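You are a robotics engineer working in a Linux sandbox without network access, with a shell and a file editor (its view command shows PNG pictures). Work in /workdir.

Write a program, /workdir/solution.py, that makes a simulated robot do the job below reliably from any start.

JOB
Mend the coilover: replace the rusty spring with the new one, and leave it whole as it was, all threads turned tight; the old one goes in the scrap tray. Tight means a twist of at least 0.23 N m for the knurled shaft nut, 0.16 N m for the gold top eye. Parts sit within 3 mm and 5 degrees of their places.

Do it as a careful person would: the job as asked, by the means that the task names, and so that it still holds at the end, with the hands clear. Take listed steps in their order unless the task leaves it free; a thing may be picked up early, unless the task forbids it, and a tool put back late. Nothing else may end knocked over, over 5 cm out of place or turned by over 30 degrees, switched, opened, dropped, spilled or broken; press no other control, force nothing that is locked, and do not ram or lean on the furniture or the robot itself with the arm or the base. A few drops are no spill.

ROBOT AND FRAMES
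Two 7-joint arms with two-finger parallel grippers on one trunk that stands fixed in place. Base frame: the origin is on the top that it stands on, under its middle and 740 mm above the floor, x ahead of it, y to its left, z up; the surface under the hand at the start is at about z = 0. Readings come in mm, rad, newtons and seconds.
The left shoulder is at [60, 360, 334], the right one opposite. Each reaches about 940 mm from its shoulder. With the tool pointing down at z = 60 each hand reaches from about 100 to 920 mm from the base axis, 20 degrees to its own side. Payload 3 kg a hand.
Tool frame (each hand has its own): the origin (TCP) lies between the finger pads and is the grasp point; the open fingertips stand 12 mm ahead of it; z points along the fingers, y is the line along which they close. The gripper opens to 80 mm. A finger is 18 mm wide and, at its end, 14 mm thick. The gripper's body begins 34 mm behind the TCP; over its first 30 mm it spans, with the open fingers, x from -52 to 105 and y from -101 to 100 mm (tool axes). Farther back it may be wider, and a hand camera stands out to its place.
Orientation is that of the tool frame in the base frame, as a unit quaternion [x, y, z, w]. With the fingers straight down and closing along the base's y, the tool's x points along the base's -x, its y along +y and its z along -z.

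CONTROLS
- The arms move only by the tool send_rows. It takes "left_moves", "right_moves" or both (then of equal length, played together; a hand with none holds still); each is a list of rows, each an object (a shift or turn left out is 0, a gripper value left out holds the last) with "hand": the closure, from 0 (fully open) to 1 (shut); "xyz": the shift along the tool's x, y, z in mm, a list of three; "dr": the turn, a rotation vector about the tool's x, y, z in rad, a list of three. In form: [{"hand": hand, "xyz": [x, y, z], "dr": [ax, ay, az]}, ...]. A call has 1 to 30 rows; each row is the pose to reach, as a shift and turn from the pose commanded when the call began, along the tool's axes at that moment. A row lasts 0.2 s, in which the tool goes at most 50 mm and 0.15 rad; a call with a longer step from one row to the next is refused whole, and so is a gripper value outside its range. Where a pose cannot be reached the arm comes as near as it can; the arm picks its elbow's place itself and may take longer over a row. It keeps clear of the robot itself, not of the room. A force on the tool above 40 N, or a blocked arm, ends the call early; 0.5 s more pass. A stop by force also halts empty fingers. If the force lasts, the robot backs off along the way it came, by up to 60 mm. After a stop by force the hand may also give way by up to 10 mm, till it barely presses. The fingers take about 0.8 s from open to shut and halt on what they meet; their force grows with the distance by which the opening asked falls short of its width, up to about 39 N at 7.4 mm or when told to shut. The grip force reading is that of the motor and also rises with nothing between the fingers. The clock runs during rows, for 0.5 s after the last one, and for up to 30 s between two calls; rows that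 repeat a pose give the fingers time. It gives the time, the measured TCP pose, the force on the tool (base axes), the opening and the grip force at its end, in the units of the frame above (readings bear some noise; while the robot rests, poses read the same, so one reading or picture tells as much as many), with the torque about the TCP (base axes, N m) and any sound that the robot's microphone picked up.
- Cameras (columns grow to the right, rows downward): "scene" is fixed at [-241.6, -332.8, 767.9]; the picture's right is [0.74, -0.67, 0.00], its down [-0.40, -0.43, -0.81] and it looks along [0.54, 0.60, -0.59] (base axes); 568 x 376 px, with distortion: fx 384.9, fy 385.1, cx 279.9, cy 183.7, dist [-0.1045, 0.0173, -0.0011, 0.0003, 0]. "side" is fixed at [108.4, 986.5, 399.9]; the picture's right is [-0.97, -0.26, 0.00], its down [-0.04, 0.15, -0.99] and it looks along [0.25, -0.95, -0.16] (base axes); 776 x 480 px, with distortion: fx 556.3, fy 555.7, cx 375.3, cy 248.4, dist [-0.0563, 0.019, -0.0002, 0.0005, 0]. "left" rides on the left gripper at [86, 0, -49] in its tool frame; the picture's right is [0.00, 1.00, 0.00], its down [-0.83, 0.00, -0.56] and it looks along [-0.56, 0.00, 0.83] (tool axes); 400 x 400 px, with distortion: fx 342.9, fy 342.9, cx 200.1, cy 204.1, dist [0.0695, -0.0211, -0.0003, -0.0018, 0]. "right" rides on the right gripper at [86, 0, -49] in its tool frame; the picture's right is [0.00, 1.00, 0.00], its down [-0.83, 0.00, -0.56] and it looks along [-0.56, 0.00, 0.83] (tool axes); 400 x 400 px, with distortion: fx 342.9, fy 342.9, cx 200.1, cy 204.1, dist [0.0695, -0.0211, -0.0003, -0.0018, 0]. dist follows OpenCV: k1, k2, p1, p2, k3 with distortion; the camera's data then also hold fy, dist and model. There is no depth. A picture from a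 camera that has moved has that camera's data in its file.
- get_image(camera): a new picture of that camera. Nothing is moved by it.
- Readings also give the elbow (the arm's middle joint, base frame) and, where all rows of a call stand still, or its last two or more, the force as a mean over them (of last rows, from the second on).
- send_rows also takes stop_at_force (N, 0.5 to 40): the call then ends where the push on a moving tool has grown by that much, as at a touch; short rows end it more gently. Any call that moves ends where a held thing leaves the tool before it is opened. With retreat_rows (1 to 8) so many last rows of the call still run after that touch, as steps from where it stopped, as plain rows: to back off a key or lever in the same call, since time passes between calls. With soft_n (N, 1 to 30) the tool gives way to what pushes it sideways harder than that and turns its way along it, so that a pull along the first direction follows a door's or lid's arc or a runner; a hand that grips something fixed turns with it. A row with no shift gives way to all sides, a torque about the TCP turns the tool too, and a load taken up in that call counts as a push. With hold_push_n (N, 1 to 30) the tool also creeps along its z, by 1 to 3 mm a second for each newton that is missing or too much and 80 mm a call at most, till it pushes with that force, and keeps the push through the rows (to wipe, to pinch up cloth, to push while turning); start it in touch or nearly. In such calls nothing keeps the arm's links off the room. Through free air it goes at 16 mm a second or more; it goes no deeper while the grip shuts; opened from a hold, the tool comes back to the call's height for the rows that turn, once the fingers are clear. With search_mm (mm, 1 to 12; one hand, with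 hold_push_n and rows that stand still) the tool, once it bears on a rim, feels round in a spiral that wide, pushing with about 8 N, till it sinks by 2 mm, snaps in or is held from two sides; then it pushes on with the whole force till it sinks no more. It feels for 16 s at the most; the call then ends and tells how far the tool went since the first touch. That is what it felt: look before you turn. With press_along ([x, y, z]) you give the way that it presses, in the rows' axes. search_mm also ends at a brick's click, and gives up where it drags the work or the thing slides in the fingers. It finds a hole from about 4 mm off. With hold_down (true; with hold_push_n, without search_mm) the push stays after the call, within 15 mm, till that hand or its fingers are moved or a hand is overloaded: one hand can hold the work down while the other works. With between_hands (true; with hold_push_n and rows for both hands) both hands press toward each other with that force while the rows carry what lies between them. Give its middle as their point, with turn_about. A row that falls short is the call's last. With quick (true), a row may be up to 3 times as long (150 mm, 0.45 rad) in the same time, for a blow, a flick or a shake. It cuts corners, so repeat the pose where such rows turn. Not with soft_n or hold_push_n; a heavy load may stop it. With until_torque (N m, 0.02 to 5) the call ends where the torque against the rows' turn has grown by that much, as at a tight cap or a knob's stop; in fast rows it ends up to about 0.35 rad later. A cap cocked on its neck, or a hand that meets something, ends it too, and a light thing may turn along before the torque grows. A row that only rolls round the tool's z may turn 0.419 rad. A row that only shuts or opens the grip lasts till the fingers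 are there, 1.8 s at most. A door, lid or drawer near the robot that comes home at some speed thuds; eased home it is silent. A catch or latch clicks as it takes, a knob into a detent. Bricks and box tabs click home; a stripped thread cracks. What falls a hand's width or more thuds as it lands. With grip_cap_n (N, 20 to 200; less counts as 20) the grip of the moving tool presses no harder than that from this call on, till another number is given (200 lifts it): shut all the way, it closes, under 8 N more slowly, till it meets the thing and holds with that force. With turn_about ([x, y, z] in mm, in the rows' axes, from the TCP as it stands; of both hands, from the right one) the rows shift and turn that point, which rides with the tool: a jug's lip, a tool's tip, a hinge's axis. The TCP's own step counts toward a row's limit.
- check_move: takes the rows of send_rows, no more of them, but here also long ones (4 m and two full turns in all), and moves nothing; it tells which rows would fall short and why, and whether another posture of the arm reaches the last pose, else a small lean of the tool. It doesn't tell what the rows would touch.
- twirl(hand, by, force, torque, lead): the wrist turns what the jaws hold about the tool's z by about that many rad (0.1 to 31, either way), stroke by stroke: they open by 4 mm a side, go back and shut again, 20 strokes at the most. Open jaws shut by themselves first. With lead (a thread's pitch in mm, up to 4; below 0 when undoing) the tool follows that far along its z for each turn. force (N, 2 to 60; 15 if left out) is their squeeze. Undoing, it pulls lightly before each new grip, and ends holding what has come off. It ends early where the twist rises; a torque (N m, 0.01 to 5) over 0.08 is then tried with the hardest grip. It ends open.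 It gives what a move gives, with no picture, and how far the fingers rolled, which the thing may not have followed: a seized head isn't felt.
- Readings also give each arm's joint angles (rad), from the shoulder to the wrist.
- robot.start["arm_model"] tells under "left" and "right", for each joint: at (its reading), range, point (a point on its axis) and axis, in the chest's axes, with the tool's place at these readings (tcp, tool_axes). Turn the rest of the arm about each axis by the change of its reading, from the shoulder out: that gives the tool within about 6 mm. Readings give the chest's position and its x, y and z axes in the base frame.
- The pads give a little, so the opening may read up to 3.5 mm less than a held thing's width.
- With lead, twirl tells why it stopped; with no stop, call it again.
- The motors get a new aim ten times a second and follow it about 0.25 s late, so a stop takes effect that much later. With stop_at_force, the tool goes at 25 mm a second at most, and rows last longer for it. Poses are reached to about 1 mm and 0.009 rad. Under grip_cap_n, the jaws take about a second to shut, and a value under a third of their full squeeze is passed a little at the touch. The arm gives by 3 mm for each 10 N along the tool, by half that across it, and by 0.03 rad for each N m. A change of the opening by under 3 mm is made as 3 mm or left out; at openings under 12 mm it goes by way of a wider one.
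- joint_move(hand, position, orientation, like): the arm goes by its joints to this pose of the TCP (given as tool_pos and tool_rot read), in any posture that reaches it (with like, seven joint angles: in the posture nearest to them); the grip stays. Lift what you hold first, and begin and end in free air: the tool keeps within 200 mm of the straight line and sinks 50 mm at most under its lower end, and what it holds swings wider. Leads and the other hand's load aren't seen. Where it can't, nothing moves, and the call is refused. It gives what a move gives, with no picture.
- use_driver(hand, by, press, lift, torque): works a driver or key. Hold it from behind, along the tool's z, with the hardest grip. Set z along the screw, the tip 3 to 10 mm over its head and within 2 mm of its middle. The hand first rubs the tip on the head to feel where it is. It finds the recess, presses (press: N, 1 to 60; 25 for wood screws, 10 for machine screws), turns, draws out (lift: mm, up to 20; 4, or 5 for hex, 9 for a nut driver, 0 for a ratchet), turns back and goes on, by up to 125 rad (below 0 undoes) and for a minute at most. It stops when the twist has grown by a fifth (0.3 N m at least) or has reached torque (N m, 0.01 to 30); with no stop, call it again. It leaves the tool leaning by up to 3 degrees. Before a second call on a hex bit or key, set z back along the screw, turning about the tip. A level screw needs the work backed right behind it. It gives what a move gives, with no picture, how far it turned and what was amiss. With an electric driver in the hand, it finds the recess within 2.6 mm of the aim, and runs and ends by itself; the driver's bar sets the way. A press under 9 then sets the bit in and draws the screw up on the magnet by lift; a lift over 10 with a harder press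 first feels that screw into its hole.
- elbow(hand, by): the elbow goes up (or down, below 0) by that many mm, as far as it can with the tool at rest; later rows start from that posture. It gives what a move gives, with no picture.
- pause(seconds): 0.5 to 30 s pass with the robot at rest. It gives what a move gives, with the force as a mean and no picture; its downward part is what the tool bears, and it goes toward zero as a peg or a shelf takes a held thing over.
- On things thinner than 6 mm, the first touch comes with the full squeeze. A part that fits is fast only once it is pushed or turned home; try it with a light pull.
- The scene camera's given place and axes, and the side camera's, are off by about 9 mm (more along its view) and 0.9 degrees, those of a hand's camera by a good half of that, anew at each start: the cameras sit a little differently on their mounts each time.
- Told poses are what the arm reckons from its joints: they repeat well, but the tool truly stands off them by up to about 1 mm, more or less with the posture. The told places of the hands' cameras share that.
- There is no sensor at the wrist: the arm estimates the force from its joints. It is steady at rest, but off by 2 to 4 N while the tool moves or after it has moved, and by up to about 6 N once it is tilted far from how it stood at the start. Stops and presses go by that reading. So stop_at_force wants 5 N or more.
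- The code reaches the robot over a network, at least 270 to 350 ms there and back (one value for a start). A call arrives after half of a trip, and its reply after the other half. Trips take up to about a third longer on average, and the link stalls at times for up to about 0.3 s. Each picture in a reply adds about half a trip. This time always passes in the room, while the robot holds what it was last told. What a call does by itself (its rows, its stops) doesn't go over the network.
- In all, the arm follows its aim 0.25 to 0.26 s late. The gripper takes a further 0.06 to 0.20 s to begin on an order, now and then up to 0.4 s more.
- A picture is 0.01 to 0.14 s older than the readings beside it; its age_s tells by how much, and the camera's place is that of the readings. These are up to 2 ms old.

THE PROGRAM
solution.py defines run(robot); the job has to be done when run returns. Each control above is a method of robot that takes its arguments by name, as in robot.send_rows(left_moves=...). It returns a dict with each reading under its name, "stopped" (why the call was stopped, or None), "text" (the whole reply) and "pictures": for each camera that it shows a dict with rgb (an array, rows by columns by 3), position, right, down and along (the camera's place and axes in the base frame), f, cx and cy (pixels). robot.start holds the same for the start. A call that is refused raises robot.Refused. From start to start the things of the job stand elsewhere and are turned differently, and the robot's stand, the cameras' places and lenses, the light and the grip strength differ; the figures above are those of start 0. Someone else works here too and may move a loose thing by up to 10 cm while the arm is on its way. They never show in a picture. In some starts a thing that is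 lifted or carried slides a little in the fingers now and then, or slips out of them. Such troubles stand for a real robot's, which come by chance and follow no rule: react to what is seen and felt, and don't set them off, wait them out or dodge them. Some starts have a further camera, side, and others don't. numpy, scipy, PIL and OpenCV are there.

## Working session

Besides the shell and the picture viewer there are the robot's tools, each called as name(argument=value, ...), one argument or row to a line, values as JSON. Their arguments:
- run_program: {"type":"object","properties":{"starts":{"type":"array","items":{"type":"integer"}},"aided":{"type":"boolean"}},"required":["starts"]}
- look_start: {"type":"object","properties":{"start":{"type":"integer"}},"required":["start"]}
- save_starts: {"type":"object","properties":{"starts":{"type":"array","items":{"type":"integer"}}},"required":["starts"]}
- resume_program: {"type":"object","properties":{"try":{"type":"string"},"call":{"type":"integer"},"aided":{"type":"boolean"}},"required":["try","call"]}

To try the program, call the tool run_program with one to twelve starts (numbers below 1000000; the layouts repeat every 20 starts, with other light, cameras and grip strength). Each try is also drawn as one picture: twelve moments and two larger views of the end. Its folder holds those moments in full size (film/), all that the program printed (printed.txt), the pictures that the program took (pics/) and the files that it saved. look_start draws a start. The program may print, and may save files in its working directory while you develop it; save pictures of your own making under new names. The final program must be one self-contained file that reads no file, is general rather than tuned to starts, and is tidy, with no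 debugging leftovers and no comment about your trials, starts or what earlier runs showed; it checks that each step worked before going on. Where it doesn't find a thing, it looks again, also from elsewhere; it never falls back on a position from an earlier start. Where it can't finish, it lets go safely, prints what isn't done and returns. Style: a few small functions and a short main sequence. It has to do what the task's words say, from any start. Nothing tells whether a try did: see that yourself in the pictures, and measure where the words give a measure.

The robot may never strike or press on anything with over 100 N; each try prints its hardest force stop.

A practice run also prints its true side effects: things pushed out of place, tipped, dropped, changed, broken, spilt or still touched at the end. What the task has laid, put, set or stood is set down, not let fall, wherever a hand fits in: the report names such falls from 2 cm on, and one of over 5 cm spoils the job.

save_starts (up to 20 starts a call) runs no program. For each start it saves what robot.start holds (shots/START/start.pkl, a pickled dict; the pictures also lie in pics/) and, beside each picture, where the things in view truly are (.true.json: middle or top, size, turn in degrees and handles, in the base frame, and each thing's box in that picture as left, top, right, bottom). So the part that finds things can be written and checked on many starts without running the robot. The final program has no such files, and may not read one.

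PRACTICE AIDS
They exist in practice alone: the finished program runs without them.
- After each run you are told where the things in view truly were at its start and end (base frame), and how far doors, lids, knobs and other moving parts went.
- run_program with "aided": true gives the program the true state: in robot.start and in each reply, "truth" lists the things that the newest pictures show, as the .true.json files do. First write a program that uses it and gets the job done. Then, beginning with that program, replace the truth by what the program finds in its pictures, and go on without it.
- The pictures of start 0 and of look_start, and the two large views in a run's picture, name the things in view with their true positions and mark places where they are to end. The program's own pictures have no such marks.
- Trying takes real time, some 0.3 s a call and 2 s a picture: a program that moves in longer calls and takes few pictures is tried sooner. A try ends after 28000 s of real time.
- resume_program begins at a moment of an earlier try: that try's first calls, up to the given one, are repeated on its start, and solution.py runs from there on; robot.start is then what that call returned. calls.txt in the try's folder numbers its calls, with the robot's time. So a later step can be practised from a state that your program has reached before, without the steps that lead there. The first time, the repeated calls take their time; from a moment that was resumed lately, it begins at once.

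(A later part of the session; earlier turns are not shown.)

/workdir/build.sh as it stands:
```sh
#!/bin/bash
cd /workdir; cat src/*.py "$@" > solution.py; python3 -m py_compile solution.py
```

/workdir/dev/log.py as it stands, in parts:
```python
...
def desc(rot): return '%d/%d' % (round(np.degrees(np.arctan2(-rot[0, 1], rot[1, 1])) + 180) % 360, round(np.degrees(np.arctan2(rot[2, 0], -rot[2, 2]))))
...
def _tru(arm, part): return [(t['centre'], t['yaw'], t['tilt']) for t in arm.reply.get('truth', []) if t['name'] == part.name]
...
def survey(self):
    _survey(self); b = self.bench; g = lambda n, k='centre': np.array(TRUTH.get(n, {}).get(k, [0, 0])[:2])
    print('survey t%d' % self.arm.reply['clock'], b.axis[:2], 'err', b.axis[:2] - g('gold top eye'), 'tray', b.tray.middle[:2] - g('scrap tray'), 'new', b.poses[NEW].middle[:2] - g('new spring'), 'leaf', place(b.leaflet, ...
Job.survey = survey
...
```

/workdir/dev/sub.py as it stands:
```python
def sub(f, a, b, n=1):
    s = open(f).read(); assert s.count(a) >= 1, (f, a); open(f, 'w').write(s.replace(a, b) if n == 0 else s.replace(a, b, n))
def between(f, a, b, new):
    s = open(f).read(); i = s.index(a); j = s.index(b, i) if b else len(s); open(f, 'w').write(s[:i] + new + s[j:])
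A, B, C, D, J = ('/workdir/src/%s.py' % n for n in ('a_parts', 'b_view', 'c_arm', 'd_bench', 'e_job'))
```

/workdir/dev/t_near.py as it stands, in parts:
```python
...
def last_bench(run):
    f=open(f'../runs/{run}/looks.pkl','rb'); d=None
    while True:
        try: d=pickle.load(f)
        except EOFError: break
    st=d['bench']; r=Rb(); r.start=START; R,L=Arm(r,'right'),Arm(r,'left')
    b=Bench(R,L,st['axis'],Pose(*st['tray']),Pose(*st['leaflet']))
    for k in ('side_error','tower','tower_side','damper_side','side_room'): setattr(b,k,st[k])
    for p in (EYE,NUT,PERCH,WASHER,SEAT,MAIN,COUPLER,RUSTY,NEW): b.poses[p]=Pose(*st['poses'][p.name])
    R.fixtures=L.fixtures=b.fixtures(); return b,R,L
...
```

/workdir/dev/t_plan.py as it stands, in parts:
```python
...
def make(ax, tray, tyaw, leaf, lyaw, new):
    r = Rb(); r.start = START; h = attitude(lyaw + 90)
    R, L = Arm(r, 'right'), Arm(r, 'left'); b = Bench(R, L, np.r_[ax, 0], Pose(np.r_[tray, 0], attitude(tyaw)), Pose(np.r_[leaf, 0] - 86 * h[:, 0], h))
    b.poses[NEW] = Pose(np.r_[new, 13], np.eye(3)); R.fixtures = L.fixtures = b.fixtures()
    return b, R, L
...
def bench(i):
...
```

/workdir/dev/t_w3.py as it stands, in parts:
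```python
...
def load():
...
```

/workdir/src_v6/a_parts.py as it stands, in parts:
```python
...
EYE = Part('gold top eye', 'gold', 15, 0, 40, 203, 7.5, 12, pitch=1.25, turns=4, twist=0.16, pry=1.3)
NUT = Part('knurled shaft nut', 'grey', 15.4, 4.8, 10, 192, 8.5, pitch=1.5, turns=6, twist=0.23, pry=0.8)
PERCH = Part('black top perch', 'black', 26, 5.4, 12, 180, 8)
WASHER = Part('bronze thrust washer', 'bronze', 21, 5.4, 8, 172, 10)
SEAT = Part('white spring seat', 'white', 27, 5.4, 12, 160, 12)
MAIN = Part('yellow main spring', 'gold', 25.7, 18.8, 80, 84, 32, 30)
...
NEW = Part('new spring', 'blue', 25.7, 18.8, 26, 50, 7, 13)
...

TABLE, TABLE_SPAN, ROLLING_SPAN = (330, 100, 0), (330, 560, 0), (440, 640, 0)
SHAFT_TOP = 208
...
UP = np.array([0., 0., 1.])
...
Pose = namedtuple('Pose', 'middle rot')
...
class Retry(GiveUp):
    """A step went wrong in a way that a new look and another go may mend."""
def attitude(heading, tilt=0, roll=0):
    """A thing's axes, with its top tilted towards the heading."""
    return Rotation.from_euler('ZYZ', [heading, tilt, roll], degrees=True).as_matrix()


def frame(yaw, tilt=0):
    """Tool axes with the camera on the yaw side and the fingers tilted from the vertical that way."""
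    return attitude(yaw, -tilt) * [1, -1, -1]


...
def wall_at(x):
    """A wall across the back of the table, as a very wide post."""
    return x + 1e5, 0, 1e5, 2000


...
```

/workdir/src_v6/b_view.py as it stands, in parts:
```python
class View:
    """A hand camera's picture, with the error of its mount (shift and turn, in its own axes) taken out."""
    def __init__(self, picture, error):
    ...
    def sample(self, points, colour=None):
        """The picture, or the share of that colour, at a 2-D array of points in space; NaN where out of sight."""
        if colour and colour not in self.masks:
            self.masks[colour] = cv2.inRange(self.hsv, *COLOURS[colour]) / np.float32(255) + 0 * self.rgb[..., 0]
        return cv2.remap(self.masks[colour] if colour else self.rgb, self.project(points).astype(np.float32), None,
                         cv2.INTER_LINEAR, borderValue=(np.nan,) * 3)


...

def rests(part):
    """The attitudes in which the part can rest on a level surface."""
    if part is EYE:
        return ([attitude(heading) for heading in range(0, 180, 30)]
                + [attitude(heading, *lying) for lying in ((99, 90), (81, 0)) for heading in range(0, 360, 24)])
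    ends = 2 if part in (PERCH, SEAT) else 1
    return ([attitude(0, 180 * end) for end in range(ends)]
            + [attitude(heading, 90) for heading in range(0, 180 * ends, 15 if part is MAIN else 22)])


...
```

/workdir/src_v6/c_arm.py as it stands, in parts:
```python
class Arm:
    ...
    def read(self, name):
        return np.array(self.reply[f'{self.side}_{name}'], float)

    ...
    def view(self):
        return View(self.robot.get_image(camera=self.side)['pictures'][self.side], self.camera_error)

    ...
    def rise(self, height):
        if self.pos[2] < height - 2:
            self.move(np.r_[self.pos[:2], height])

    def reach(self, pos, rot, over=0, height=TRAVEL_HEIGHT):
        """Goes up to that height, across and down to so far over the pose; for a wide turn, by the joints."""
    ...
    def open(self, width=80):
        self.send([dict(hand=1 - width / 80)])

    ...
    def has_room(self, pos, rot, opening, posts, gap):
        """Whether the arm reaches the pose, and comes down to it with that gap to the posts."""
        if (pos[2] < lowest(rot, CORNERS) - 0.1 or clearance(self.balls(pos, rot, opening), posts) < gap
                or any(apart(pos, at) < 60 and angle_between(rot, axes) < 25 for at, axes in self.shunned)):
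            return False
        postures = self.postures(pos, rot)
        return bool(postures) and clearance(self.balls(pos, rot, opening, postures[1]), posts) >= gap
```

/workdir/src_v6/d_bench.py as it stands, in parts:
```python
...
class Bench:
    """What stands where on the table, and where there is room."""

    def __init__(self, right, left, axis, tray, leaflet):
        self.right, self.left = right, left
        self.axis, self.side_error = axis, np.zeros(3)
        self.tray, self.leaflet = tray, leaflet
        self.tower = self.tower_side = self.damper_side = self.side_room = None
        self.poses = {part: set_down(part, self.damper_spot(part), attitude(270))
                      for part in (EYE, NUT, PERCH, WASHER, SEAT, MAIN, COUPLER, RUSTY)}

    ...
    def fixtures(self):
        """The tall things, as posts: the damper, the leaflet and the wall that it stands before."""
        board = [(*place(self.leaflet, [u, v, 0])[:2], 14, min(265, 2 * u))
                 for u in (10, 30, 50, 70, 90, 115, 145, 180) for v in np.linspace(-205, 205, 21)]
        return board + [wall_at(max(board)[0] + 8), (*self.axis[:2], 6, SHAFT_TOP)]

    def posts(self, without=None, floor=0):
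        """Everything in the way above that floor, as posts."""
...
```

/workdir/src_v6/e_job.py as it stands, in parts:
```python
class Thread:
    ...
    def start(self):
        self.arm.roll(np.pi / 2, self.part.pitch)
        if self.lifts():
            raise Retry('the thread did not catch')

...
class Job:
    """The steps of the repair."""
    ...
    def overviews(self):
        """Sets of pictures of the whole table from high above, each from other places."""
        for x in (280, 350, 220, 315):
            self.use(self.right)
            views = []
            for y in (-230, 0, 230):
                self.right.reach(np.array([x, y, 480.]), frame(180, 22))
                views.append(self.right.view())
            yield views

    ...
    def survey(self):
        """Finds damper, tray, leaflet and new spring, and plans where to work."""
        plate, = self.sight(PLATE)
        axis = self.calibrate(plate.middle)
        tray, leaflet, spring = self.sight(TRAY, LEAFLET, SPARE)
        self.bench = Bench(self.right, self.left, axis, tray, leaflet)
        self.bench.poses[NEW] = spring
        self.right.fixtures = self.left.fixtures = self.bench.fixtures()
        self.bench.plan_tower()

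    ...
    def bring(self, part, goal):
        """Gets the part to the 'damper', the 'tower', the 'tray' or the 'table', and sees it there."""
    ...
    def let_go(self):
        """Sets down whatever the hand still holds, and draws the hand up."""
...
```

View /workdir/m.png

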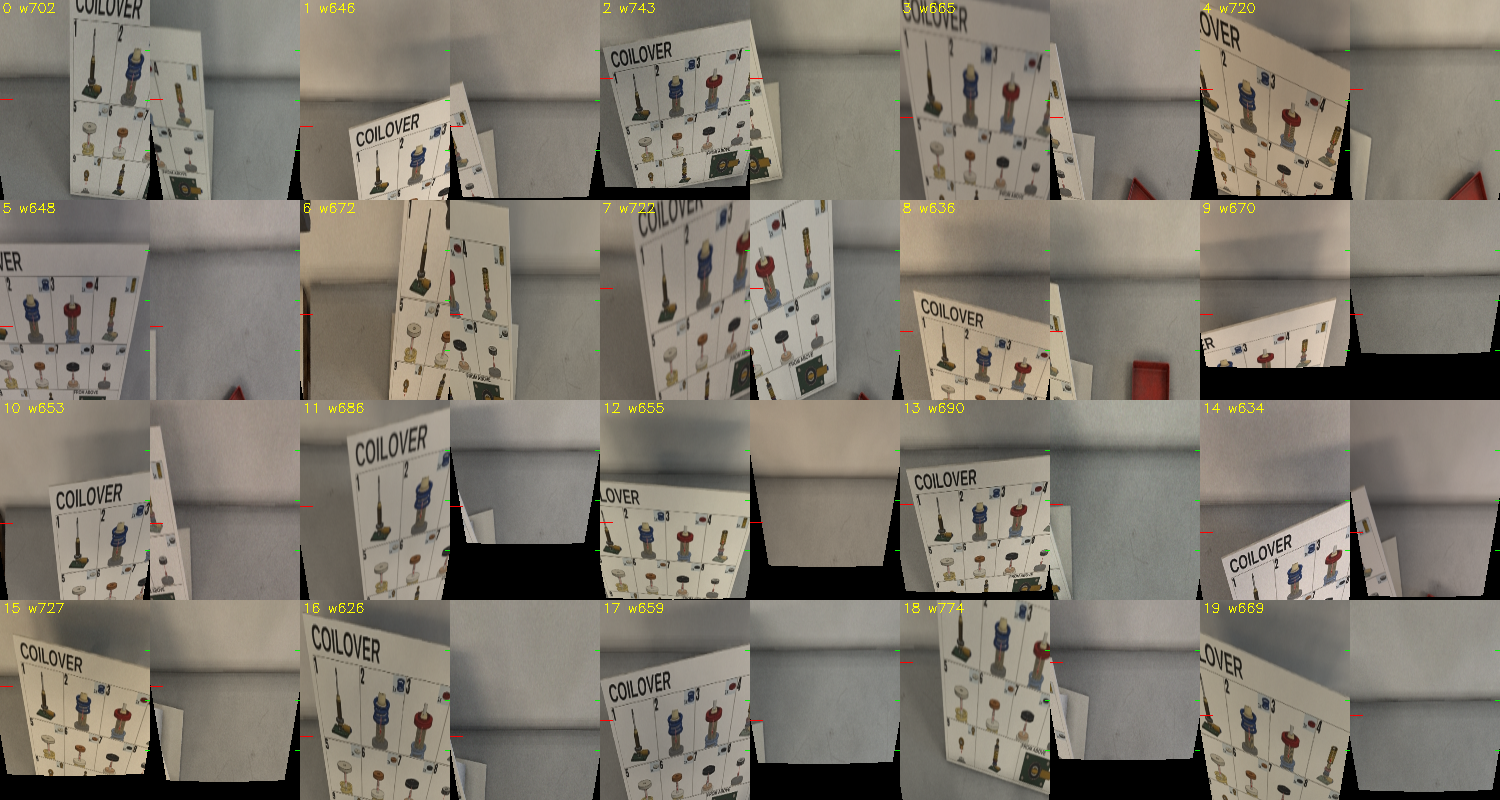

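```bash
cd /workdir && cat dev/drop.py; echo ----; cat dev/flip.py; echo ----; cat dev/t_bad.py; cat dev/c.sh; cat dev/vis.py | head -40
```

```text
_rng = []; DROPS = []; LEFT = [None]
_put0 = Job.put
def put_drop(self, part, end, pos, rot):
    if not _rng: _rng.append(np.random.default_rng(int(abs(self.right.camera_error[0]) * 1e6)))
    r = _rng[0]
    if r.random() < P_DROP.get(short(part), P_DROP['*']) and DROPS.count(part) < 2:
        LEFT[0] = [r.uniform(5, 200) if self.arm.pos[2] > 215 else r.uniform(40, 300), part]
    try: return _put0(self, part, end, pos, rot)
    finally: LEFT[0] = None
Job.put = put_drop
_send1 = Arm.send
def send_drop(self, rows, **o):
    if LEFT[0] and not o and 'xyz' in rows[0]:
        d = np.linalg.norm([r['xyz'] for r in rows], axis=1); k = int(np.searchsorted(d, LEFT[0][0])); part = LEFT[0][1]
        if k < len(rows):
            LEFT[0] = None; DROPS.append(part)
            rows = rows[:k] + [dict(r, hand=max(0, 1 - (self.width + 14) / 80)) for r in rows[k:k + 3]]
            self.reply = self.robot.send_rows(**{self.side + '_moves': rows}); print('      INJECT', short(part), self.pos, _tru(self, part))
            raise Retry('it slipped out of the fingers')
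        LEFT[0][0] -= d[-1]
    return _send1(self, rows, **o)
Arm.send = send_drop
P_DROP = {'*': 0.4}
----

def _run(robot):
    job = Job(robot); job.survey(); b = job.bench
    def force(part, dz):
        pose = job.find(part, 'damper'); pose = Pose(pose.middle + dz * UP, pose.rot * [1, -1, -1]); print('      INJECT flip', short(part))
        job.carry(part, pose, b.plan(part, pose, 'damper'))
    for part in (EYE, NUT, PERCH, WASHER): job.bring(part, 'table')
    force(SEAT, 4.3)
    for part in (SEAT, WASHER, PERCH): job.bring(part, 'damper')
    force(PERCH, 0); job.bring(PERCH, 'damper')
    b.poses[NUT] = Pose(b.poses[NUT].middle, b.poses[NUT].rot * [1, -1, -1]); print('      INJECT flip nut')
    job.bring(NUT, 'damper'); job.bring(EYE, 'damper'); job.bring(EYE, 'table'); job.bring(NUT, 'table'); job.let_go(); print('flips done')

_undo = Thread.undo
def undo(self):
    out = []
    for k in range(16):
        self.arm.roll(-0.035); out.append('%.2f' % self.arm.read('moment')[2])
    print('   BREAK', short(self.part), ' '.join(out), _tru(self.arm, self.part)); self.arm.roll(0.56 - 0.3); self.arm.send([dict(dr=[0, 0, 0])])
    self.arm.open(opening_for(self.part) - 8); self.arm.roll(0.3); self.arm.close()
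    _undo(self)
Thread.undo = undo
----
from t_plan import *
np.set_printoptions(precision=1)
def rebuild(l, i):
    B, R, L = bench(i); s = l['bench']
    B.axis, B.side_error, B.tower, B.tray, B.leaflet = s['axis'], s.get('side_error', np.zeros(3)), s['tower'], Pose(*s['tray']), Pose(*s['leaflet'])
    B.damper_side = s.get('damper_side', SIDES[0]); B.tower_side, B.side_room = s.get('tower_side'), s.get('side_room')
    B.poses = {PARTS[n]: Pose(*q) for n, q in s['poses'].items()}
    return B
def cases(run):
    Ls = looks(run, 'look'); i = int(run.split('start')[1]) % 20; k = 0
    while k + 1 < len(Ls):
        a, b = Ls[k:k + 2]
        if a['tag'] != b['tag'] or not np.allclose(a['guess'][0][0], b['guess'][0][0]): k += 1; continue
        k += 2; B = rebuild(a, i); part = PARTS[a['tag'][5:]]; g = Pose(*a['guess'][0])
        if np.allclose(g.middle, B.poses[part].middle): g = B.poses[part]
        yield b['clock'], part, [View(l['pic'], l['err']) for l in (a, b)], g, B, a['truth'].get(part.name) or b['truth'].get(part.name), a
if __name__ == '__main__':
    ims = []
    for clock, part, W, g, B, t, a in cases(sys.argv[1]):
        if any(abs(clock - float(x)) < 1.5 for x in sys.argv[2:]):
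            f = locate(W, part, g, B); sh = shape_of(part)
            tf = t and refine(W, sh, Pose(np.array(t['centre'], float), attitude(t['yaw']) if t['tilt'] < 5 else f.pose.rot), (1, 1, 0), (0, 0, 3))
            print(int(clock), part.name, 'guess', g.middle, round(tilt_of(g.rot[:, 2])), 'fit %.2f' % f.score, f.pose.middle, round(tilt_of(f.pose.rot[:, 2])), 'true', t and (t['centre'], t['yaw'], t['tilt'], round(tf.score, 2)))
            ims += [draw(v, [(sh, f.pose)], 1.5 + k * .5, 150) for k, v in enumerate(W)]
    sheet(ims, 4)
#!/bin/bash
grep -v "sank and\|^  File\|^    [a-z_~^]" | sed 's/ F\[[^]]*\]//; s/\.0,/,/g; s/\.0\]/]/g; s/  */ /g; s/\[ /[/g; s/ \]/]/g; s/stopped in row//; s/; the commanded pose is now[a-z ]*//' | cut -c1-${1:-190}
import pickle, glob, sys, time
def src(*names): return ''.join(open(f'/workdir/src/{n}.py').read() for n in names)
def looks(folder, tag=None):
    import cv2
    out = []
    with open(folder + '/looks.pkl', 'rb') as f:
        while True:
            try: d = pickle.load(f)
            except EOFError: return out
            if tag is None or d['tag'].startswith(tag):
                d['pic']['rgb'] = cv2.imdecode(d['pic']['rgb'], 1); out.append(d)
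```

```bash
cd /workdir && python3 - <<'E'
exec(open('dev/sub.py').read())
sub(A, "(440, 640, 0)", "(460, 640, 0)")
sub(B, '''def rests(part):''', '''def wall_in(view):
    """How far ahead the dark joint between table and wall runs, or 0 if it does not show."""
    ahead, across = np.arange(540., 920, 2), view.origin[1] + np.arange(-200, 100, 5)
    points = np.stack(np.meshgrid(ahead, across, [0]), -1)[:, :, 0]
    shade = np.median(np.nan_to_num(view.sample(points)).mean(axis=2), axis=0)
    dip = np.minimum(shade[:-30], shade[30:]) - shade[15:-15]
    return ahead[15 + dip.argmax()] * (dip.max() > 0.03)


def rests(part):''')
sub(D, '''    def __init__(self, right, left, axis, tray, leaflet):''', '''    def __init__(self, right, left, axis, tray, leaflet, wall):''')
sub(D, "self.tray, self.leaflet = tray, leaflet", "self.tray, self.leaflet, self.wall = tray, leaflet, wall")
sub(D, "wall_at(max(board)[0] + 8)", "wall_at(max(max(board)[0] + 8, self.wall - 8))")
sub(J, "for x in (280, 350, 220, 315):", "for x, tilt in ((280, 22), (400, 8), (220, 22), (350, 15)):")
sub(J, "frame(180, 22))", "frame(180, tilt))")
sub(J, '''        self.bench = Bench(self.right, self.left, axis, tray, leaflet)
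''', '''        self.right.reach(np.array([400, -230, 480.]), frame(180))
        self.bench = Bench(self.right, self.left, axis, tray, leaflet, wall_in(self.right.view()))
''')
sub(J, "Finds damper, tray, leaflet and new spring,", "Finds damper, tray, leaflet, new spring and wall,")
sub('/workdir/dev/t_plan.py', "Pose(np.r_[leaf, 0] - 86 * h[:, 0], h))", "Pose(np.r_[leaf, 0] - 86 * h[:, 0], h), ax[0] + 432)")
sub('/workdir/dev/t_near.py', "Pose(*st['leaflet']))", "Pose(*st['leaflet']),st['axis'][0]+432)")
sub('/workdir/dev/log.py', "'side', desc(b.damper_side)", "'wall %d' % (b.wall - b.axis[0]), 'side', desc(b.damper_side)")
E
./build.sh; cd dev; cat > t_wall2.py <<'E'
from t_plan import *
import os
def dipinfo(view):
    ahead, across = np.arange(540., 920, 2), view.origin[1] + np.arange(-200, 100, 5)
    points = np.stack(np.meshgrid(ahead, across, [0]), -1)[:, :, 0]
    shade = np.median(np.nan_to_num(view.sample(points)).mean(axis=2), axis=0)
    dip = np.minimum(shade[:-30], shade[30:]) - shade[15:-15]; k=dip.argmax(); d2=dip.copy(); d2[max(0,k-15):k+15]=-1
    return '%.2f/%.2f'%(dip.max(), d2.max())
fs=sorted(glob.glob('/workdir/shots/*/start.pkl'),key=lambda f:int(f.split('/')[-2]))
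for f in fs:
    i=int(f.split('/')[-2]); s=pickle.load(open(f,'rb')); b,R,L=bench(i%20); v=View(s['pictures']['right'],np.zeros(6))
    print(i, v.origin, wall_in(v)-b.axis[0], dipinfo(v))
E
OMP_NUM_THREADS=1 python3 t_wall2.py
```

```text
0 [458. -36. 503.] 424.0 0.22/0.01
1 [ 469. -202.  515.] 428.0 0.22/0.01
2 [ 387. -275.  562.] 424.0 0.24/0.01
3 [398.  46. 481.] 430.0 0.27/0.00
4 [392. -87. 548.] 434.0 0.22/0.01
5 [390. -96. 573.] 428.0 0.22/0.00
6 [323.  34. 540.] 430.0 0.20/0.01
7 [389.  94. 492.] 434.0 0.21/0.03
8 [323. -35. 536.] 422.0 0.20/0.01
9 [ 556. -218.  526.] 430.0 0.24/0.01
10 [324. -33. 560.] 420.0 0.22/0.00
11 [ 578. -107.  482.] 430.0 0.25/0.02
12 [ 535. -245.  467.] 426.0 0.26/0.01
13 [ 423. -239.  555.] 430.0 0.25/0.01
14 [ 474. -224.  472.] 422.0 0.24/0.02
15 [ 504. -116.  484.] 438.0 0.28/0.01
16 [ 383. -123.  490.] 422.0 0.29/0.01
17 [ 535. -196.  552.] 434.0 0.26/0.01
18 [ 542. -261.  547.] 432.0 0.23/0.00
19 [ 480. -180.  547.] 432.0 0.22/0.01
```

```bash
cd /workdir && sed -i 's/(dip.max() > 0.03)/(dip.max() > 0.1)/' src/b_view.py && cat > dev/fling.py <<'E'

_rng = []; ARMED = [False]
_put0 = Job.put
def put_drop(self, part, end, pos, rot):
    if not _rng: _rng.append(np.random.default_rng(int(abs(self.right.camera_error[0]) * 1e6)))
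    r, arm = _rng[0], self.arm
    if ARMED[0] and part is MAIN:
        ARMED[0] = False; arm.rise(298 if r.random() < 0.6 or arm.pos[2] > 250 else r.uniform(170, 230))
        high = arm.pos[2] > 280; a = r.uniform(-30, 100) if r.random() < 0.6 else r.uniform(0, 360)
        step = attitude(a)[:, 0] * r.uniform(15, 45) * high + (0 if high else 30) * UP
        while high and not arm.has_room(arm.pos + 3 * step, arm.rot, 80, self.bench.posts(part), 15) and np.linalg.norm(step) > 3: step = step * 0.7
        rows = [dict(xyz=list(arm.rot.T @ step * k), **({'hand': 0.1} if k > 1 else {})) for k in (1, 2, 3)]
        start = arm.pos; arm.reply = arm.robot.send_rows(**{arm.side + '_moves': rows}); arm.reply = arm.robot.pause(seconds=1.5)
        print('      INJECT', start, step, _tru(arm, part))
        raise Retry('it slipped out of the fingers')
    return _put0(self, part, end, pos, rot)
Job.put = put_drop
def _run(robot):
    job = Job(robot); job.survey(); n = 0
    try:
        for part in (NEW, EYE, NUT, PERCH, WASHER, SEAT): job.bring(part, 'table')
        while job.right.reply['clock'] < 2600:
            ARMED[0] = True; job.bring(MAIN, ('tower', 'damper')[n % 2]); n += 1; print('RECOVERED', n, 't%d' % job.right.reply['clock'])
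        print('all', n, 'recovered')
    except GiveUp as e: print('recovered', n, 'then', e)
    job.let_go()
E
cd dev; OMP_NUM_THREADS=1 python3 t_plan.py 0 20 | cut -c1-150; cd ..; ./build.sh dev/log.py dev/fling.py
```

```text
0 [318. 170.] 90 tower [480  60] 120 |  |  r255/0>210/0 |  r315/0>255/0 | carries 18 12s
1 [268.  70.] 90 tower [ 440 -160] 105 |  |  r180/20>195/20 |  r180/20>255/20 | carries 18 13s
2 [368. -30.] 90 tower [ 520 -200] 120 |  |  r270/0>210/0 |  r270/0>270/0 | carries 18 16s
3 [268. 170.] 90 tower [ 420 -160] 90 |  |  r270/0>300/0 |  l210/50>45/50 r150/0>270/0 | carries 19 16s
4 [368.  70.] 90 tower [220 100] 90 |  |  r270/0>240/0 |  r270/0>270/0 | carries 18 1s
5 [368. 120.] 90 tower [220 120] 90 |  |  r270/0>180/0 |  r270/0>270/0 | carries 18 3s
6 [318. 170.] 90 tower [180 160] 90 |  |  r270/0>225/0 |  r15/20>270/20 | carries 18 3s
7 [368. 220.] 90 tower [220 220] 90 |  |  r285/0>300/0 |  r90/20>210/20 | carries 18 5s
8 [318. 120.] 90 tower [ 460 -260] 90 |  |  r270/0>210/0 |  r270/20>270/20 | carries 18 14s
9 [318.  70.] 90 tower [480 -20] 90 |  |  r270/20>255/20 |  r195/0>270/0 | carries 18 6s
10 [268. 120.] 90 tower [420  40] 90 |  |  r180/35>195/35 |  r285/0>270/0 | carries 18 8s
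11 [368. 120.] 90 tower [220 120] 90 |  |  r270/0>300/0 |  r180/20>270/20 | carries 18 3s
12 [318.  20.] 90 tower [480 -80] 90 |  |  r270/20>150/20 |  r270/0>270/0 | carries 18 8s
13 [368.  20.] 90 tower [ 540 -120] 120 |  |  r270/0>210/0 |  r270/20>15/20 | carries 18 12s
14 [268.  20.] 105 tower [ 560 -360] 90 |  |  r270/0>315/0 |  r270/0>270/0 | carries 18 30s
15 [318.  70.] 90 tower [ 560 -140] 105 |  |  r270/0>300/0 |  r285/0>270/0 | carries 18 11s
16 [218.  70.] 105 tower [400 -20] 120 |  |  r0/20>240/20 |  l30/50>180/50 r180/20>345/20 | carries 19 15s
17 [368.  70.] 90 tower [220 100] 90 |  |  r270/0>225/0 |  r270/20>270/20 | carries 18 1s
18 [368.  70.] 90 tower [220 100] 90 |  |  r270/0>315/0 |  r285/35>270/35 | carries 18 1s
19 [268.  70.] 90 tower [420 -20] 90 |  |  r270/35>225/35 |  r210/20>270/20 | carries 18 3s
```

run_program(
  starts=[320,321,322,323,325,327,328,329,333,334,335,336],
  aided=true,
)

```text
start 320: the program ran to its end; ended at 2808 s after 1359 calls; force stops 0; side effects: co spring was dropped, not set down; picture: runs/046_start320/film.png
truly, at the start (base frame, mm): new spring middle [198.0, 177.0, 13.0], turned 117.0 degrees; red spring coupler middle [318.0, 170.0, 80.0], turned -90.0 degrees; yellow main spring middle [318.0, 170.0, 124.0], turned -90.0 degrees; white spring seat middle [318.0, 170.0, 166.0], turned -90.0 degrees; bronze thrust washer middle [318.0, 170.0, 176.0], turned -90.0 degrees; black top perch middle [318.0, 170.0, 186.0], turned -90.0 degrees; knurled shaft nut middle [318.0, 170.0, 197.0], turned -90.0 degrees; gold top eye middle [318.0, 170.0, 223.0], turned -90.0 degrees; rusty spring middle [318.0, 170.0, 63.0], turned -90.0 degrees; scrap top [322.0, -40.0, 4.0], turned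 -92.0 degrees; leaflet middle [598.0, 228.0, 133.0], turned -93.0 degrees
truly, at the end (base frame, mm): new spring middle [198.0, 177.0, 13.0], turned 117.0 degrees; red spring coupler middle [318.0, 170.0, 80.0], turned -90.0 degrees; yellow main spring middle [460.0, -40.0, 40.0], turned 91.0 degrees; white spring seat middle [560.0, -177.0, 6.0], turned -75.0 degrees; bronze thrust washer middle [480.0, -140.0, 4.0], turned -90.0 degrees; black top perch middle [520.0, -258.0, 6.0], turned 147.0 degrees; knurled shaft nut middle [200.0, -39.0, 5.0], turned -134.0 degrees; gold top eye middle [420.0, -219.0, 20.0], turned -90.0 degrees; rusty spring middle [318.0, 170.0, 63.0], turned -90.0 degrees; scrap top [310.0, -38.0, 4.0], turned -90.0 degrees; scrap tray middle [310.0, -38.0, 14.0], turned -90.0 degrees; leaflet middle [654.0, 226.0, 133.0], turned -90.0 degrees
cpu 301 slips 0 BAD 21 FAIL 0 recovered 3 then the yellow main spring did not get to the damper

start 321: the program ran to its end; ended at 2082 s after 979 calls; force stops 1, the hardest at 40 N; side effects: co spring was dropped, not set down; picture: runs/046_start321/film.png
truly, at the start (base frame, mm): new spring middle [133.0, 41.0, 13.0], turned -10.0 degrees; red spring coupler middle [268.0, 70.0, 80.0], turned -90.0 degrees; yellow main spring middle [268.0, 70.0, 124.0], turned -90.0 degrees; white spring seat middle [268.0, 70.0, 166.0], turned -90.0 degrees; bronze thrust washer middle [268.0, 70.0, 176.0], turned -90.0 degrees; black top perch middle [268.0, 70.0, 186.0], turned -90.0 degrees; knurled shaft nut middle [268.0, 70.0, 197.0], turned -90.0 degrees; gold top eye middle [268.0, 70.0, 223.0], turned -90.0 degrees; rusty spring middle [268.0, 70.0, 63.0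], turned -90.0 degrees; scrap top [289.0, -202.0, 4.0], turned -112.0 degrees
truly, at the end (base frame, mm): new spring middle [133.0, 41.0, 13.0], turned -10.0 degrees; red spring coupler middle [268.0, 70.0, 80.0], turned -90.0 degrees; yellow main spring middle [448.0, 233.0, 26.0], turned 64.0 degrees; white spring seat middle [520.0, -260.0, 6.0], turned -90.0 degrees; bronze thrust washer middle [401.0, -280.0, 4.0], turned -60.0 degrees; black top perch middle [183.0, 261.0, 6.0], turned -62.0 degrees; knurled shaft nut middle [543.0, -176.0, 5.0], turned -91.0 degrees; gold top eye middle [380.0, -80.0, 20.0], turned -165.0 degrees; rusty spring middle [268.0, 70.0, 63.0], turned -90.0 degrees; scrap top [289.0, -202.0, 4.0], turned -112.0 degrees
cpu 192 slips 0 BAD 26 FAIL 2 recovered 6 then the yellow main spring cannot be found

start 322: the program ran to its end; ended at 2778 s after 1252 calls; force stops 0; side effects: co spring was dropped, not set down; picture: runs/046_start322/film.png
truly, at the start (base frame, mm): new spring middle [406.0, 276.0, 13.0], turned 46.0 degrees; red spring coupler middle [368.0, -30.0, 80.0], turned -90.0 degrees; yellow main spring middle [368.0, -30.0, 124.0], turned -90.0 degrees; white spring seat middle [368.0, -30.0, 166.0], turned -90.0 degrees; bronze thrust washer middle [368.0, -30.0, 176.0], turned -90.0 degrees; black top perch middle [368.0, -30.0, 186.0], turned -90.0 degrees; knurled shaft nut middle [368.0, -30.0, 197.0], turned -90.0 degrees; gold top eye middle [368.0, -30.0, 223.0], turned -90.0 degrees; rusty spring middle [368.0, -30.0, 63.0], turned -90.0 degrees; scrap top [388.0, -234.0, 4.0], turned -95.0 degrees; leaflet middle [624.0, 108.0, 133.0], turned -85.0 degrees
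truly, at the end (base frame, mm): new spring middle [422.0, 239.0, 13.0], turned -171.0 degrees; red spring coupler middle [368.0, -30.0, 80.0], turned -107.0 degrees; yellow main spring middle [541.0, -182.0, 40.0], turned -3.0 degrees; white spring seat middle [260.0, 180.0, 6.0], turned -75.0 degrees; bronze thrust washer middle [222.0, 100.0, 4.0], turned -120.0 degrees; black top perch middle [350.0, 171.0, 6.0], turned -81.0 degrees; knurled shaft nut middle [300.0, 99.0, 5.0], turned 75.0 degrees; gold top eye middle [260.0, -20.0, 20.0], turned 180.0 degrees; rusty spring middle [369.0, -30.0, 63.0], turned -92.0 degrees; scrap top [387.0, -237.0, 4.0], turned -95.0 degrees; scrap tray middle [387.0, -237.0, 14.0], turned -95.0 degrees; leaflet middle [677.0, 107.0, 133.0], turned -87.0 degrees
cpu 230 slips 0 BAD 10 FAIL 1 all 11 recovered

start 323: the program ran to its end; ended at 872 s after 428 calls; force stops 0; side effects: none; picture: runs/046_start323/film.png
truly, at the start (base frame, mm): new spring middle [220.0, 307.0, 13.0], turned 61.0 degrees; red spring coupler middle [268.0, 170.0, 80.0], turned -90.0 degrees; yellow main spring middle [268.0, 170.0, 124.0], turned -90.0 degrees; white spring seat middle [268.0, 170.0, 166.0], turned -90.0 degrees; bronze thrust washer middle [268.0, 170.0, 176.0], turned -90.0 degrees; black top perch middle [268.0, 170.0, 186.0], turned -90.0 degrees; knurled shaft nut middle [268.0, 170.0, 197.0], turned -90.0 degrees; gold top eye middle [268.0, 170.0, 223.0], turned -90.0 degrees; rusty spring middle [268.0, 170.0, 63.0], turned -90.0 degrees; scrap top [457.0, -21.0, 4.0], turned -118.0 degrees
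truly, at the end (base frame, mm): new spring middle [220.0, 307.0, 13.0], turned 61.0 degrees; red spring coupler middle [267.0, 170.0, 80.0], turned -90.0 degrees; yellow main spring middle [230.0, 488.0, 26.0], turned 112.0 degrees; white spring seat middle [561.0, -100.0, 6.0], turned -60.0 degrees; bronze thrust washer middle [320.0, -40.0, 4.0], turned -45.0 degrees; black top perch middle [358.0, 61.0, 6.0], turned -15.0 degrees; knurled shaft nut middle [179.0, -41.0, 5.0], turned -120.0 degrees; gold top eye middle [259.0, 21.0, 20.0], turned -120.0 degrees; rusty spring middle [268.0, 170.0, 63.0], turned -90.0 degrees; scrap top [457.0, -21.0, 4.0], turned -118.0 degrees; scrap tray middle [457.0, -21.0, 14.0], turned -118.0 degrees; leaflet middle [546.0, 388.0, 133.0], turned -95.0 degrees
cpu 66 slips 0 BAD 7 FAIL 0 recovered 0 then the yellow main spring cannot be found

start 325: the program ran to its end; ended at 2393 s after 1156 calls; force stops 0; side effects: none; picture: runs/046_start325/film.png
truly, at the start (base frame, mm): new spring middle [329.0, 255.0, 13.0], turned -34.0 degrees; red spring coupler middle [368.0, 120.0, 80.0], turned -90.0 degrees; yellow main spring middle [368.0, 120.0, 124.0], turned -90.0 degrees; white spring seat middle [368.0, 120.0, 166.0], turned -90.0 degrees; bronze thrust washer middle [368.0, 120.0, 176.0], turned -90.0 degrees; black top perch middle [368.0, 120.0, 186.0], turned -90.0 degrees; knurled shaft nut middle [368.0, 120.0, 197.0], turned -90.0 degrees; gold top eye middle [368.0, 120.0, 223.0], turned -90.0 degrees; rusty spring middle [368.0, 120.0, 63.0], turned -90.0 degrees; scrap top [438.0, -118.0, 4.0], turned -54.0 degrees; leaflet middle [546.0, 400.0, 133.0], turned -90.0 degrees
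truly, at the end (base frame, mm): new spring middle [199.0, -41.0, 13.0], turned -169.0 degrees; red spring coupler middle [368.0, 119.0, 80.0], turned -90.0 degrees; yellow main spring middle [763.0, -70.0, 26.0], turned -15.0 degrees; white spring seat middle [541.0, -18.0, 6.0], turned -105.0 degrees; bronze thrust washer middle [506.0, 67.0, 4.0], turned -108.0 degrees; black top perch middle [301.0, -40.0, 6.0], turned -90.0 degrees; knurled shaft nut middle [281.0, 42.0, 5.0], turned -164.0 degrees; gold top eye middle [239.0, 220.0, 20.0], turned -105.0 degrees; rusty spring middle [368.0, 120.0, 63.0], turned -90.0 degrees; scrap top [438.0, -118.0, 4.0], turned -54.0 degrees
cpu 293 slips 0 BAD 78 FAIL 2 recovered 2 then the yellow main spring did not get to the tower

start 327: the program ran to its end; ended at 995 s after 492 calls; force stops 0; side effects: none; picture: runs/046_start327/film.png
truly, at the start (base frame, mm): new spring middle [320.0, 423.0, 13.0], turned 24.0 degrees; red spring coupler middle [368.0, 220.0, 80.0], turned -90.0 degrees; yellow main spring middle [368.0, 220.0, 124.0], turned -90.0 degrees; white spring seat middle [368.0, 220.0, 166.0], turned -90.0 degrees; bronze thrust washer middle [368.0, 220.0, 176.0], turned -90.0 degrees; black top perch middle [368.0, 220.0, 186.0], turned -90.0 degrees; knurled shaft nut middle [368.0, 220.0, 197.0], turned -90.0 degrees; gold top eye middle [368.0, 220.0, 223.0], turned -90.0 degrees; rusty spring middle [368.0, 220.0, 63.0], turned -90.0 degrees; scrap top [429.0, -76.0, 4.0], turned -118.0 degrees; leaflet middle [574.0, 277.0, 133.0], turned -76.0 degrees
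truly, at the end (base frame, mm): new spring middle [320.0, 423.0, 13.0], turned 24.0 degrees; red spring coupler middle [368.0, 220.0, 80.0], turned -90.0 degrees; yellow main spring middle [243.0, 563.0, 26.0], turned 146.0 degrees; white spring seat middle [561.0, -101.0, 6.0], turned -60.0 degrees; bronze thrust washer middle [300.0, -60.0, 4.0], turned -30.0 degrees; black top perch middle [260.0, 39.0, 6.0], turned 60.0 degrees; knurled shaft nut middle [259.0, 119.0, 5.0], turned -180.0 degrees; gold top eye middle [360.0, 61.0, 20.0], turned -90.0 degrees; rusty spring middle [368.0, 220.0, 63.0], turned -90.0 degrees; scrap top [429.0, -76.0, 4.0], turned -118.0 degrees; leaflet middle [651.0, 291.0, 133.0], turned -92.0 degrees; scrap tray middle [429.0, -76.0, 14.0], turned -118.0 degrees
cpu 74 slips 0 BAD 15 FAIL 1 recovered 0 then the yellow main spring cannot be found

start 328: the program ran to its end; ended at 2940 s after 1327 calls; force stops 0; side effects: co spring was dropped, not set down; picture: runs/046_start328/film.png
truly, at the start (base frame, mm): new spring middle [284.0, 224.0, 13.0], turned 17.0 degrees; red spring coupler middle [318.0, 120.0, 80.0], turned -90.0 degrees; yellow main spring middle [318.0, 120.0, 124.0], turned -90.0 degrees; white spring seat middle [318.0, 120.0, 166.0], turned -90.0 degrees; bronze thrust washer middle [318.0, 120.0, 176.0], turned -90.0 degrees; black top perch middle [318.0, 120.0, 186.0], turned -90.0 degrees; knurled shaft nut middle [318.0, 120.0, 197.0], turned -90.0 degrees; gold top eye middle [318.0, 120.0, 223.0], turned -90.0 degrees; rusty spring middle [318.0, 120.0, 63.0], turned -90.0 degrees; scrap top [514.0, -128.0, 4.0], turned -92.0 degrees; leaflet middle [507.0,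 319.0, 133.0], turned -98.0 degrees; scrap tray middle [514.0, -128.0, 14.0], turned -92.0 degrees
truly, at the end (base frame, mm): new spring middle [284.0, 224.0, 13.0], turned 17.0 degrees; red spring coupler middle [318.0, 120.0, 80.0], turned -90.0 degrees; yellow main spring middle [454.0, 222.0, 26.0], turned -172.0 degrees; white spring seat middle [320.0, -59.0, 6.0], turned -99.0 degrees; bronze thrust washer middle [202.0, 240.0, 4.0], turned -45.0 degrees; black top perch middle [399.0, -1.0, 6.0], turned -46.0 degrees; knurled shaft nut middle [241.0, 0.0, 5.0], turned -135.0 degrees; gold top eye middle [499.0, 17.0, 20.0], turned -89.0 degrees; rusty spring middle [318.0, 120.0, 63.0], turned -90.0 degrees; scrap top [525.0, -95.0, 4.0], turned -101.0 degrees; leaflet middle [561.0, 331.0, 133.0], turned -84.0 degrees; scrap tray middle [525.0, -95.0, 14.0], turned -101.0 degrees
cpu 276 slips 3 BAD 43 FAIL 0 recovered 6 then the yellow main spring cannot be found

start 329: the program ran to its end; ended at 3087 s after 1325 calls; force stops 0; side effects: none; picture: runs/046_start329/film.png
truly, at the start (base frame, mm): new spring middle [228.0, 49.0, 13.0], turned -161.0 degrees; red spring coupler middle [318.0, 70.0, 80.0], turned -90.0 degrees; yellow main spring middle [318.0, 70.0, 124.0], turned -90.0 degrees; white spring seat middle [318.0, 70.0, 166.0], turned -90.0 degrees; bronze thrust washer middle [318.0, 70.0, 176.0], turned -90.0 degrees; black top perch middle [318.0, 70.0, 186.0], turned -90.0 degrees; knurled shaft nut middle [318.0, 70.0, 197.0], turned -90.0 degrees; gold top eye middle [318.0, 70.0, 223.0], turned -90.0 degrees; rusty spring middle [318.0, 70.0, 63.0], turned -90.0 degrees; scrap top [349.0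, -222.0, 4.0], turned -51.0 degrees; leaflet middle [544.0, 363.0, 133.0], turned -83.0 degrees
truly, at the end (base frame, mm): new spring middle [228.0, 49.0, 13.0], turned -161.0 degrees; red spring coupler middle [318.0, 70.0, 80.0], turned -94.0 degrees; yellow main spring middle [433.0, 327.0, 26.0], turned 9.0 degrees; white spring seat middle [560.0, 60.0, 6.0], turned -90.0 degrees; bronze thrust washer middle [400.0, -79.0, 4.0], turned -70.0 degrees; black top perch middle [252.0, 236.0, 6.0], turned -77.0 degrees; knurled shaft nut middle [221.0, -40.0, 5.0], turned -135.0 degrees; gold top eye middle [501.0, -178.0, 20.0], turned -178.0 degrees; rusty spring middle [318.0, 70.0, 63.0], turned -90.0 degrees; scrap top [349.0, -222.0, 4.0], turned -51.0 degrees; leaflet middle [545.0, 364.0, 133.0], turned -83.0 degrees
cpu 258 slips 2 BAD 3 FAIL 0 recovered 2 then the yellow main spring did not get to the tower

start 333: the program ran to its end; ended at 2171 s after 988 calls; force stops 0; side effects: co spring was dropped, not set down; picture: runs/046_start333/film.png
truly, at the start (base frame, mm): new spring middle [343.0, 136.0, 13.0], turned -154.0 degrees; red spring coupler middle [368.0, 20.0, 80.0], turned -90.0 degrees; yellow main spring middle [368.0, 20.0, 124.0], turned -90.0 degrees; white spring seat middle [368.0, 20.0, 166.0], turned -90.0 degrees; bronze thrust washer middle [368.0, 20.0, 176.0], turned -90.0 degrees; black top perch middle [368.0, 20.0, 186.0], turned -90.0 degrees; knurled shaft nut middle [368.0, 20.0, 197.0], turned -90.0 degrees; gold top eye middle [368.0, 20.0, 223.0], turned -90.0 degrees; rusty spring middle [368.0, 20.0, 63.0], turned -90.0 degrees; scrap top [393.0, -186.0, 4.0], turned -90.0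 degrees; leaflet middle [581.0, 182.0, 133.0], turned -88.0 degrees
truly, at the end (base frame, mm): new spring middle [306.0, 308.0, 13.0], turned -117.0 degrees; red spring coupler middle [368.0, 20.0, 80.0], turned -138.0 degrees; yellow main spring middle [553.0, 8.0, 26.0], turned 1.0 degrees; white spring seat middle [258.0, 360.0, 6.0], turned -57.0 degrees; bronze thrust washer middle [520.0, -140.0, 4.0], turned 30.0 degrees; black top perch middle [380.0, 240.0, 6.0], turned -91.0 degrees; knurled shaft nut middle [194.0, 312.0, 5.0], turned -84.0 degrees; gold top eye middle [220.0, -20.0, 20.0], turned -75.0 degrees; rusty spring middle [368.0, 19.0, 63.0], turned -95.0 degrees; scrap top [393.0, -186.0, 4.0], turned -90.0 degrees; scrap tray middle [393.0, -186.0, 14.0], turned -90.0 degrees; leaflet middle [648.0, 192.0, 133.0], turned -74.0 degrees
cpu 181 slips 0 BAD 24 FAIL 0 recovered 6 then the yellow main spring cannot be found

start 334: the program ran to its end; ended at 2557 s after 967 calls; force stops 1, the hardest at 112 N; side effects: none; picture: runs/046_start334/film.png
truly, at the start (base frame, mm): new spring middle [195.0, 152.0, 13.0], turned 146.0 degrees; red spring coupler middle [268.0, 20.0, 80.0], turned -90.0 degrees; yellow main spring middle [268.0, 20.0, 124.0], turned -90.0 degrees; white spring seat middle [268.0, 20.0, 166.0], turned -90.0 degrees; bronze thrust washer middle [268.0, 20.0, 176.0], turned -90.0 degrees; black top perch middle [268.0, 20.0, 186.0], turned -90.0 degrees; knurled shaft nut middle [268.0, 20.0, 197.0], turned -90.0 degrees; gold top eye middle [268.0, 20.0, 223.0], turned -90.0 degrees; rusty spring middle [268.0, 20.0, 63.0], turned -90.0 degrees; scrap top [443.0, -282.0,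 4.0], turned -106.0 degrees; leaflet middle [492.0, 84.0, 133.0], turned -78.0 degrees
truly, at the end (base frame, mm): new spring middle [195.0, 152.0, 13.0], turned 146.0 degrees; red spring coupler middle [268.0, 20.0, 80.0], turned -90.0 degrees; yellow main spring middle [160.0, -142.0, 26.0], turned 0.0 degrees; white spring seat middle [300.0, -141.0, 6.0], turned 75.0 degrees; bronze thrust washer middle [160.0, -38.0, 4.0], turned -150.0 degrees; black top perch middle [281.0, 259.0, 6.0], turned -45.0 degrees; knurled shaft nut middle [199.0, 242.0, 5.0], turned -60.0 degrees; gold top eye middle [359.0, -120.0, 20.0], turned -165.0 degrees; rusty spring middle [268.0, 20.0, 63.0], turned -90.0 degrees; scrap top [443.0, -282.0, 4.0], turned -106.0 degrees; scrap tray middle [443.0, -282.0, 14.0], turned -106.0 degrees; leaflet middle [524.0, 92.0, 133.0], turned -84.0 degrees
cpu 514 slips 0 BAD 3 FAIL 0 recovered 0 then the yellow main spring did not get to the tower

start 335: the program ran to its end; ended at 1119 s after 530 calls; force stops 1, the hardest at 40 N; side effects: co spring on the floor; picture: runs/046_start335/film.png
truly, at the start (base frame, mm): new spring middle [211.0, 135.0, 13.0], turned -122.0 degrees; red spring coupler middle [318.0, 70.0, 80.0], turned -90.0 degrees; yellow main spring middle [318.0, 70.0, 124.0], turned -90.0 degrees; white spring seat middle [318.0, 70.0, 166.0], turned -90.0 degrees; bronze thrust washer middle [318.0, 70.0, 176.0], turned -90.0 degrees; black top perch middle [318.0, 70.0, 186.0], turned -90.0 degrees; knurled shaft nut middle [318.0, 70.0, 197.0], turned -90.0 degrees; gold top eye middle [318.0, 70.0, 223.0], turned -90.0 degrees; rusty spring middle [318.0, 70.0, 63.0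], turned -90.0 degrees; scrap top [407.0, -167.0, 4.0], turned -123.0 degrees; leaflet middle [601.0, 277.0, 133.0], turned -97.0 degrees
truly, at the end (base frame, mm): new spring middle [211.0, 135.0, 13.0], turned -122.0 degrees; red spring coupler middle [318.0, 70.0, 80.0], turned -90.0 degrees; yellow main spring middle [174.0, -1436.0, -700.0], turned 3.0 degrees; white spring seat middle [336.0, 312.0, 6.0], turned -79.0 degrees; bronze thrust washer middle [461.0, -41.0, 4.0], turned -90.0 degrees; black top perch middle [206.0, 188.0, 6.0], turned -78.0 degrees; knurled shaft nut middle [221.0, -41.0, 5.0], turned -180.0 degrees; gold top eye middle [320.0, -80.0, 20.0], turned -59.0 degrees; rusty spring middle [318.0, 70.0, 63.0], turned -90.0 degrees; scrap top [407.0, -167.0, 4.0], turned -123.0 degrees; leaflet middle [601.0, 277.0, 133.0], turned -97.0 degrees; scrap tray middle [407.0, -167.0, 14.0], turned -123.0 degrees
cpu 97 slips 1 BAD 17 FAIL 0 recovered 0 then the yellow main spring cannot be found

start 336: the program ran to its end; ended at 1617 s after 772 calls; force stops 1, the hardest at 40 N; side effects: none; picture: runs/046_start336/film.png
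truly, at the start (base frame, mm): new spring middle [69.0, 170.0, 13.0], turned 131.0 degrees; red spring coupler middle [218.0, 70.0, 80.0], turned -90.0 degrees; yellow main spring middle [218.0, 70.0, 124.0], turned -90.0 degrees; white spring seat middle [218.0, 70.0, 166.0], turned -90.0 degrees; bronze thrust washer middle [218.0, 70.0, 176.0], turned -90.0 degrees; black top perch middle [218.0, 70.0, 186.0], turned -90.0 degrees; knurled shaft nut middle [218.0, 70.0, 197.0], turned -90.0 degrees; gold top eye middle [218.0, 70.0, 223.0], turned -90.0 degrees; rusty spring middle [218.0, 70.0, 63.0], turned -90.0 degrees; scrap top [261.0, -142.0, 4.0], turned -67.0 degrees
truly, at the end (base frame, mm): new spring middle [69.0, 170.0, 13.0], turned 131.0 degrees; red spring coupler middle [218.0, 69.0, 80.0], turned -92.0 degrees; yellow main spring middle [616.0, 164.0, 26.0], turned 179.0 degrees; white spring seat middle [440.0, -301.0, 6.0], turned -59.0 degrees; bronze thrust washer middle [319.0, 299.0, 4.0], turned -60.0 degrees; black top perch middle [518.0, -56.0, 6.0], turned -88.0 degrees; knurled shaft nut middle [459.0, -119.0, 5.0], turned -89.0 degrees; gold top eye middle [400.0, -201.0, 20.0], turned -60.0 degrees; rusty spring middle [218.0, 70.0, 63.0], turned -90.0 degrees; scrap top [261.0, -142.0, 4.0], turned -67.0 degrees; scrap tray middle [261.0, -142.0, 14.0], turned -67.0 degrees
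cpu 151 slips 2 BAD 32 FAIL 0 recovered 1 then the yellow main spring cannot be found
```

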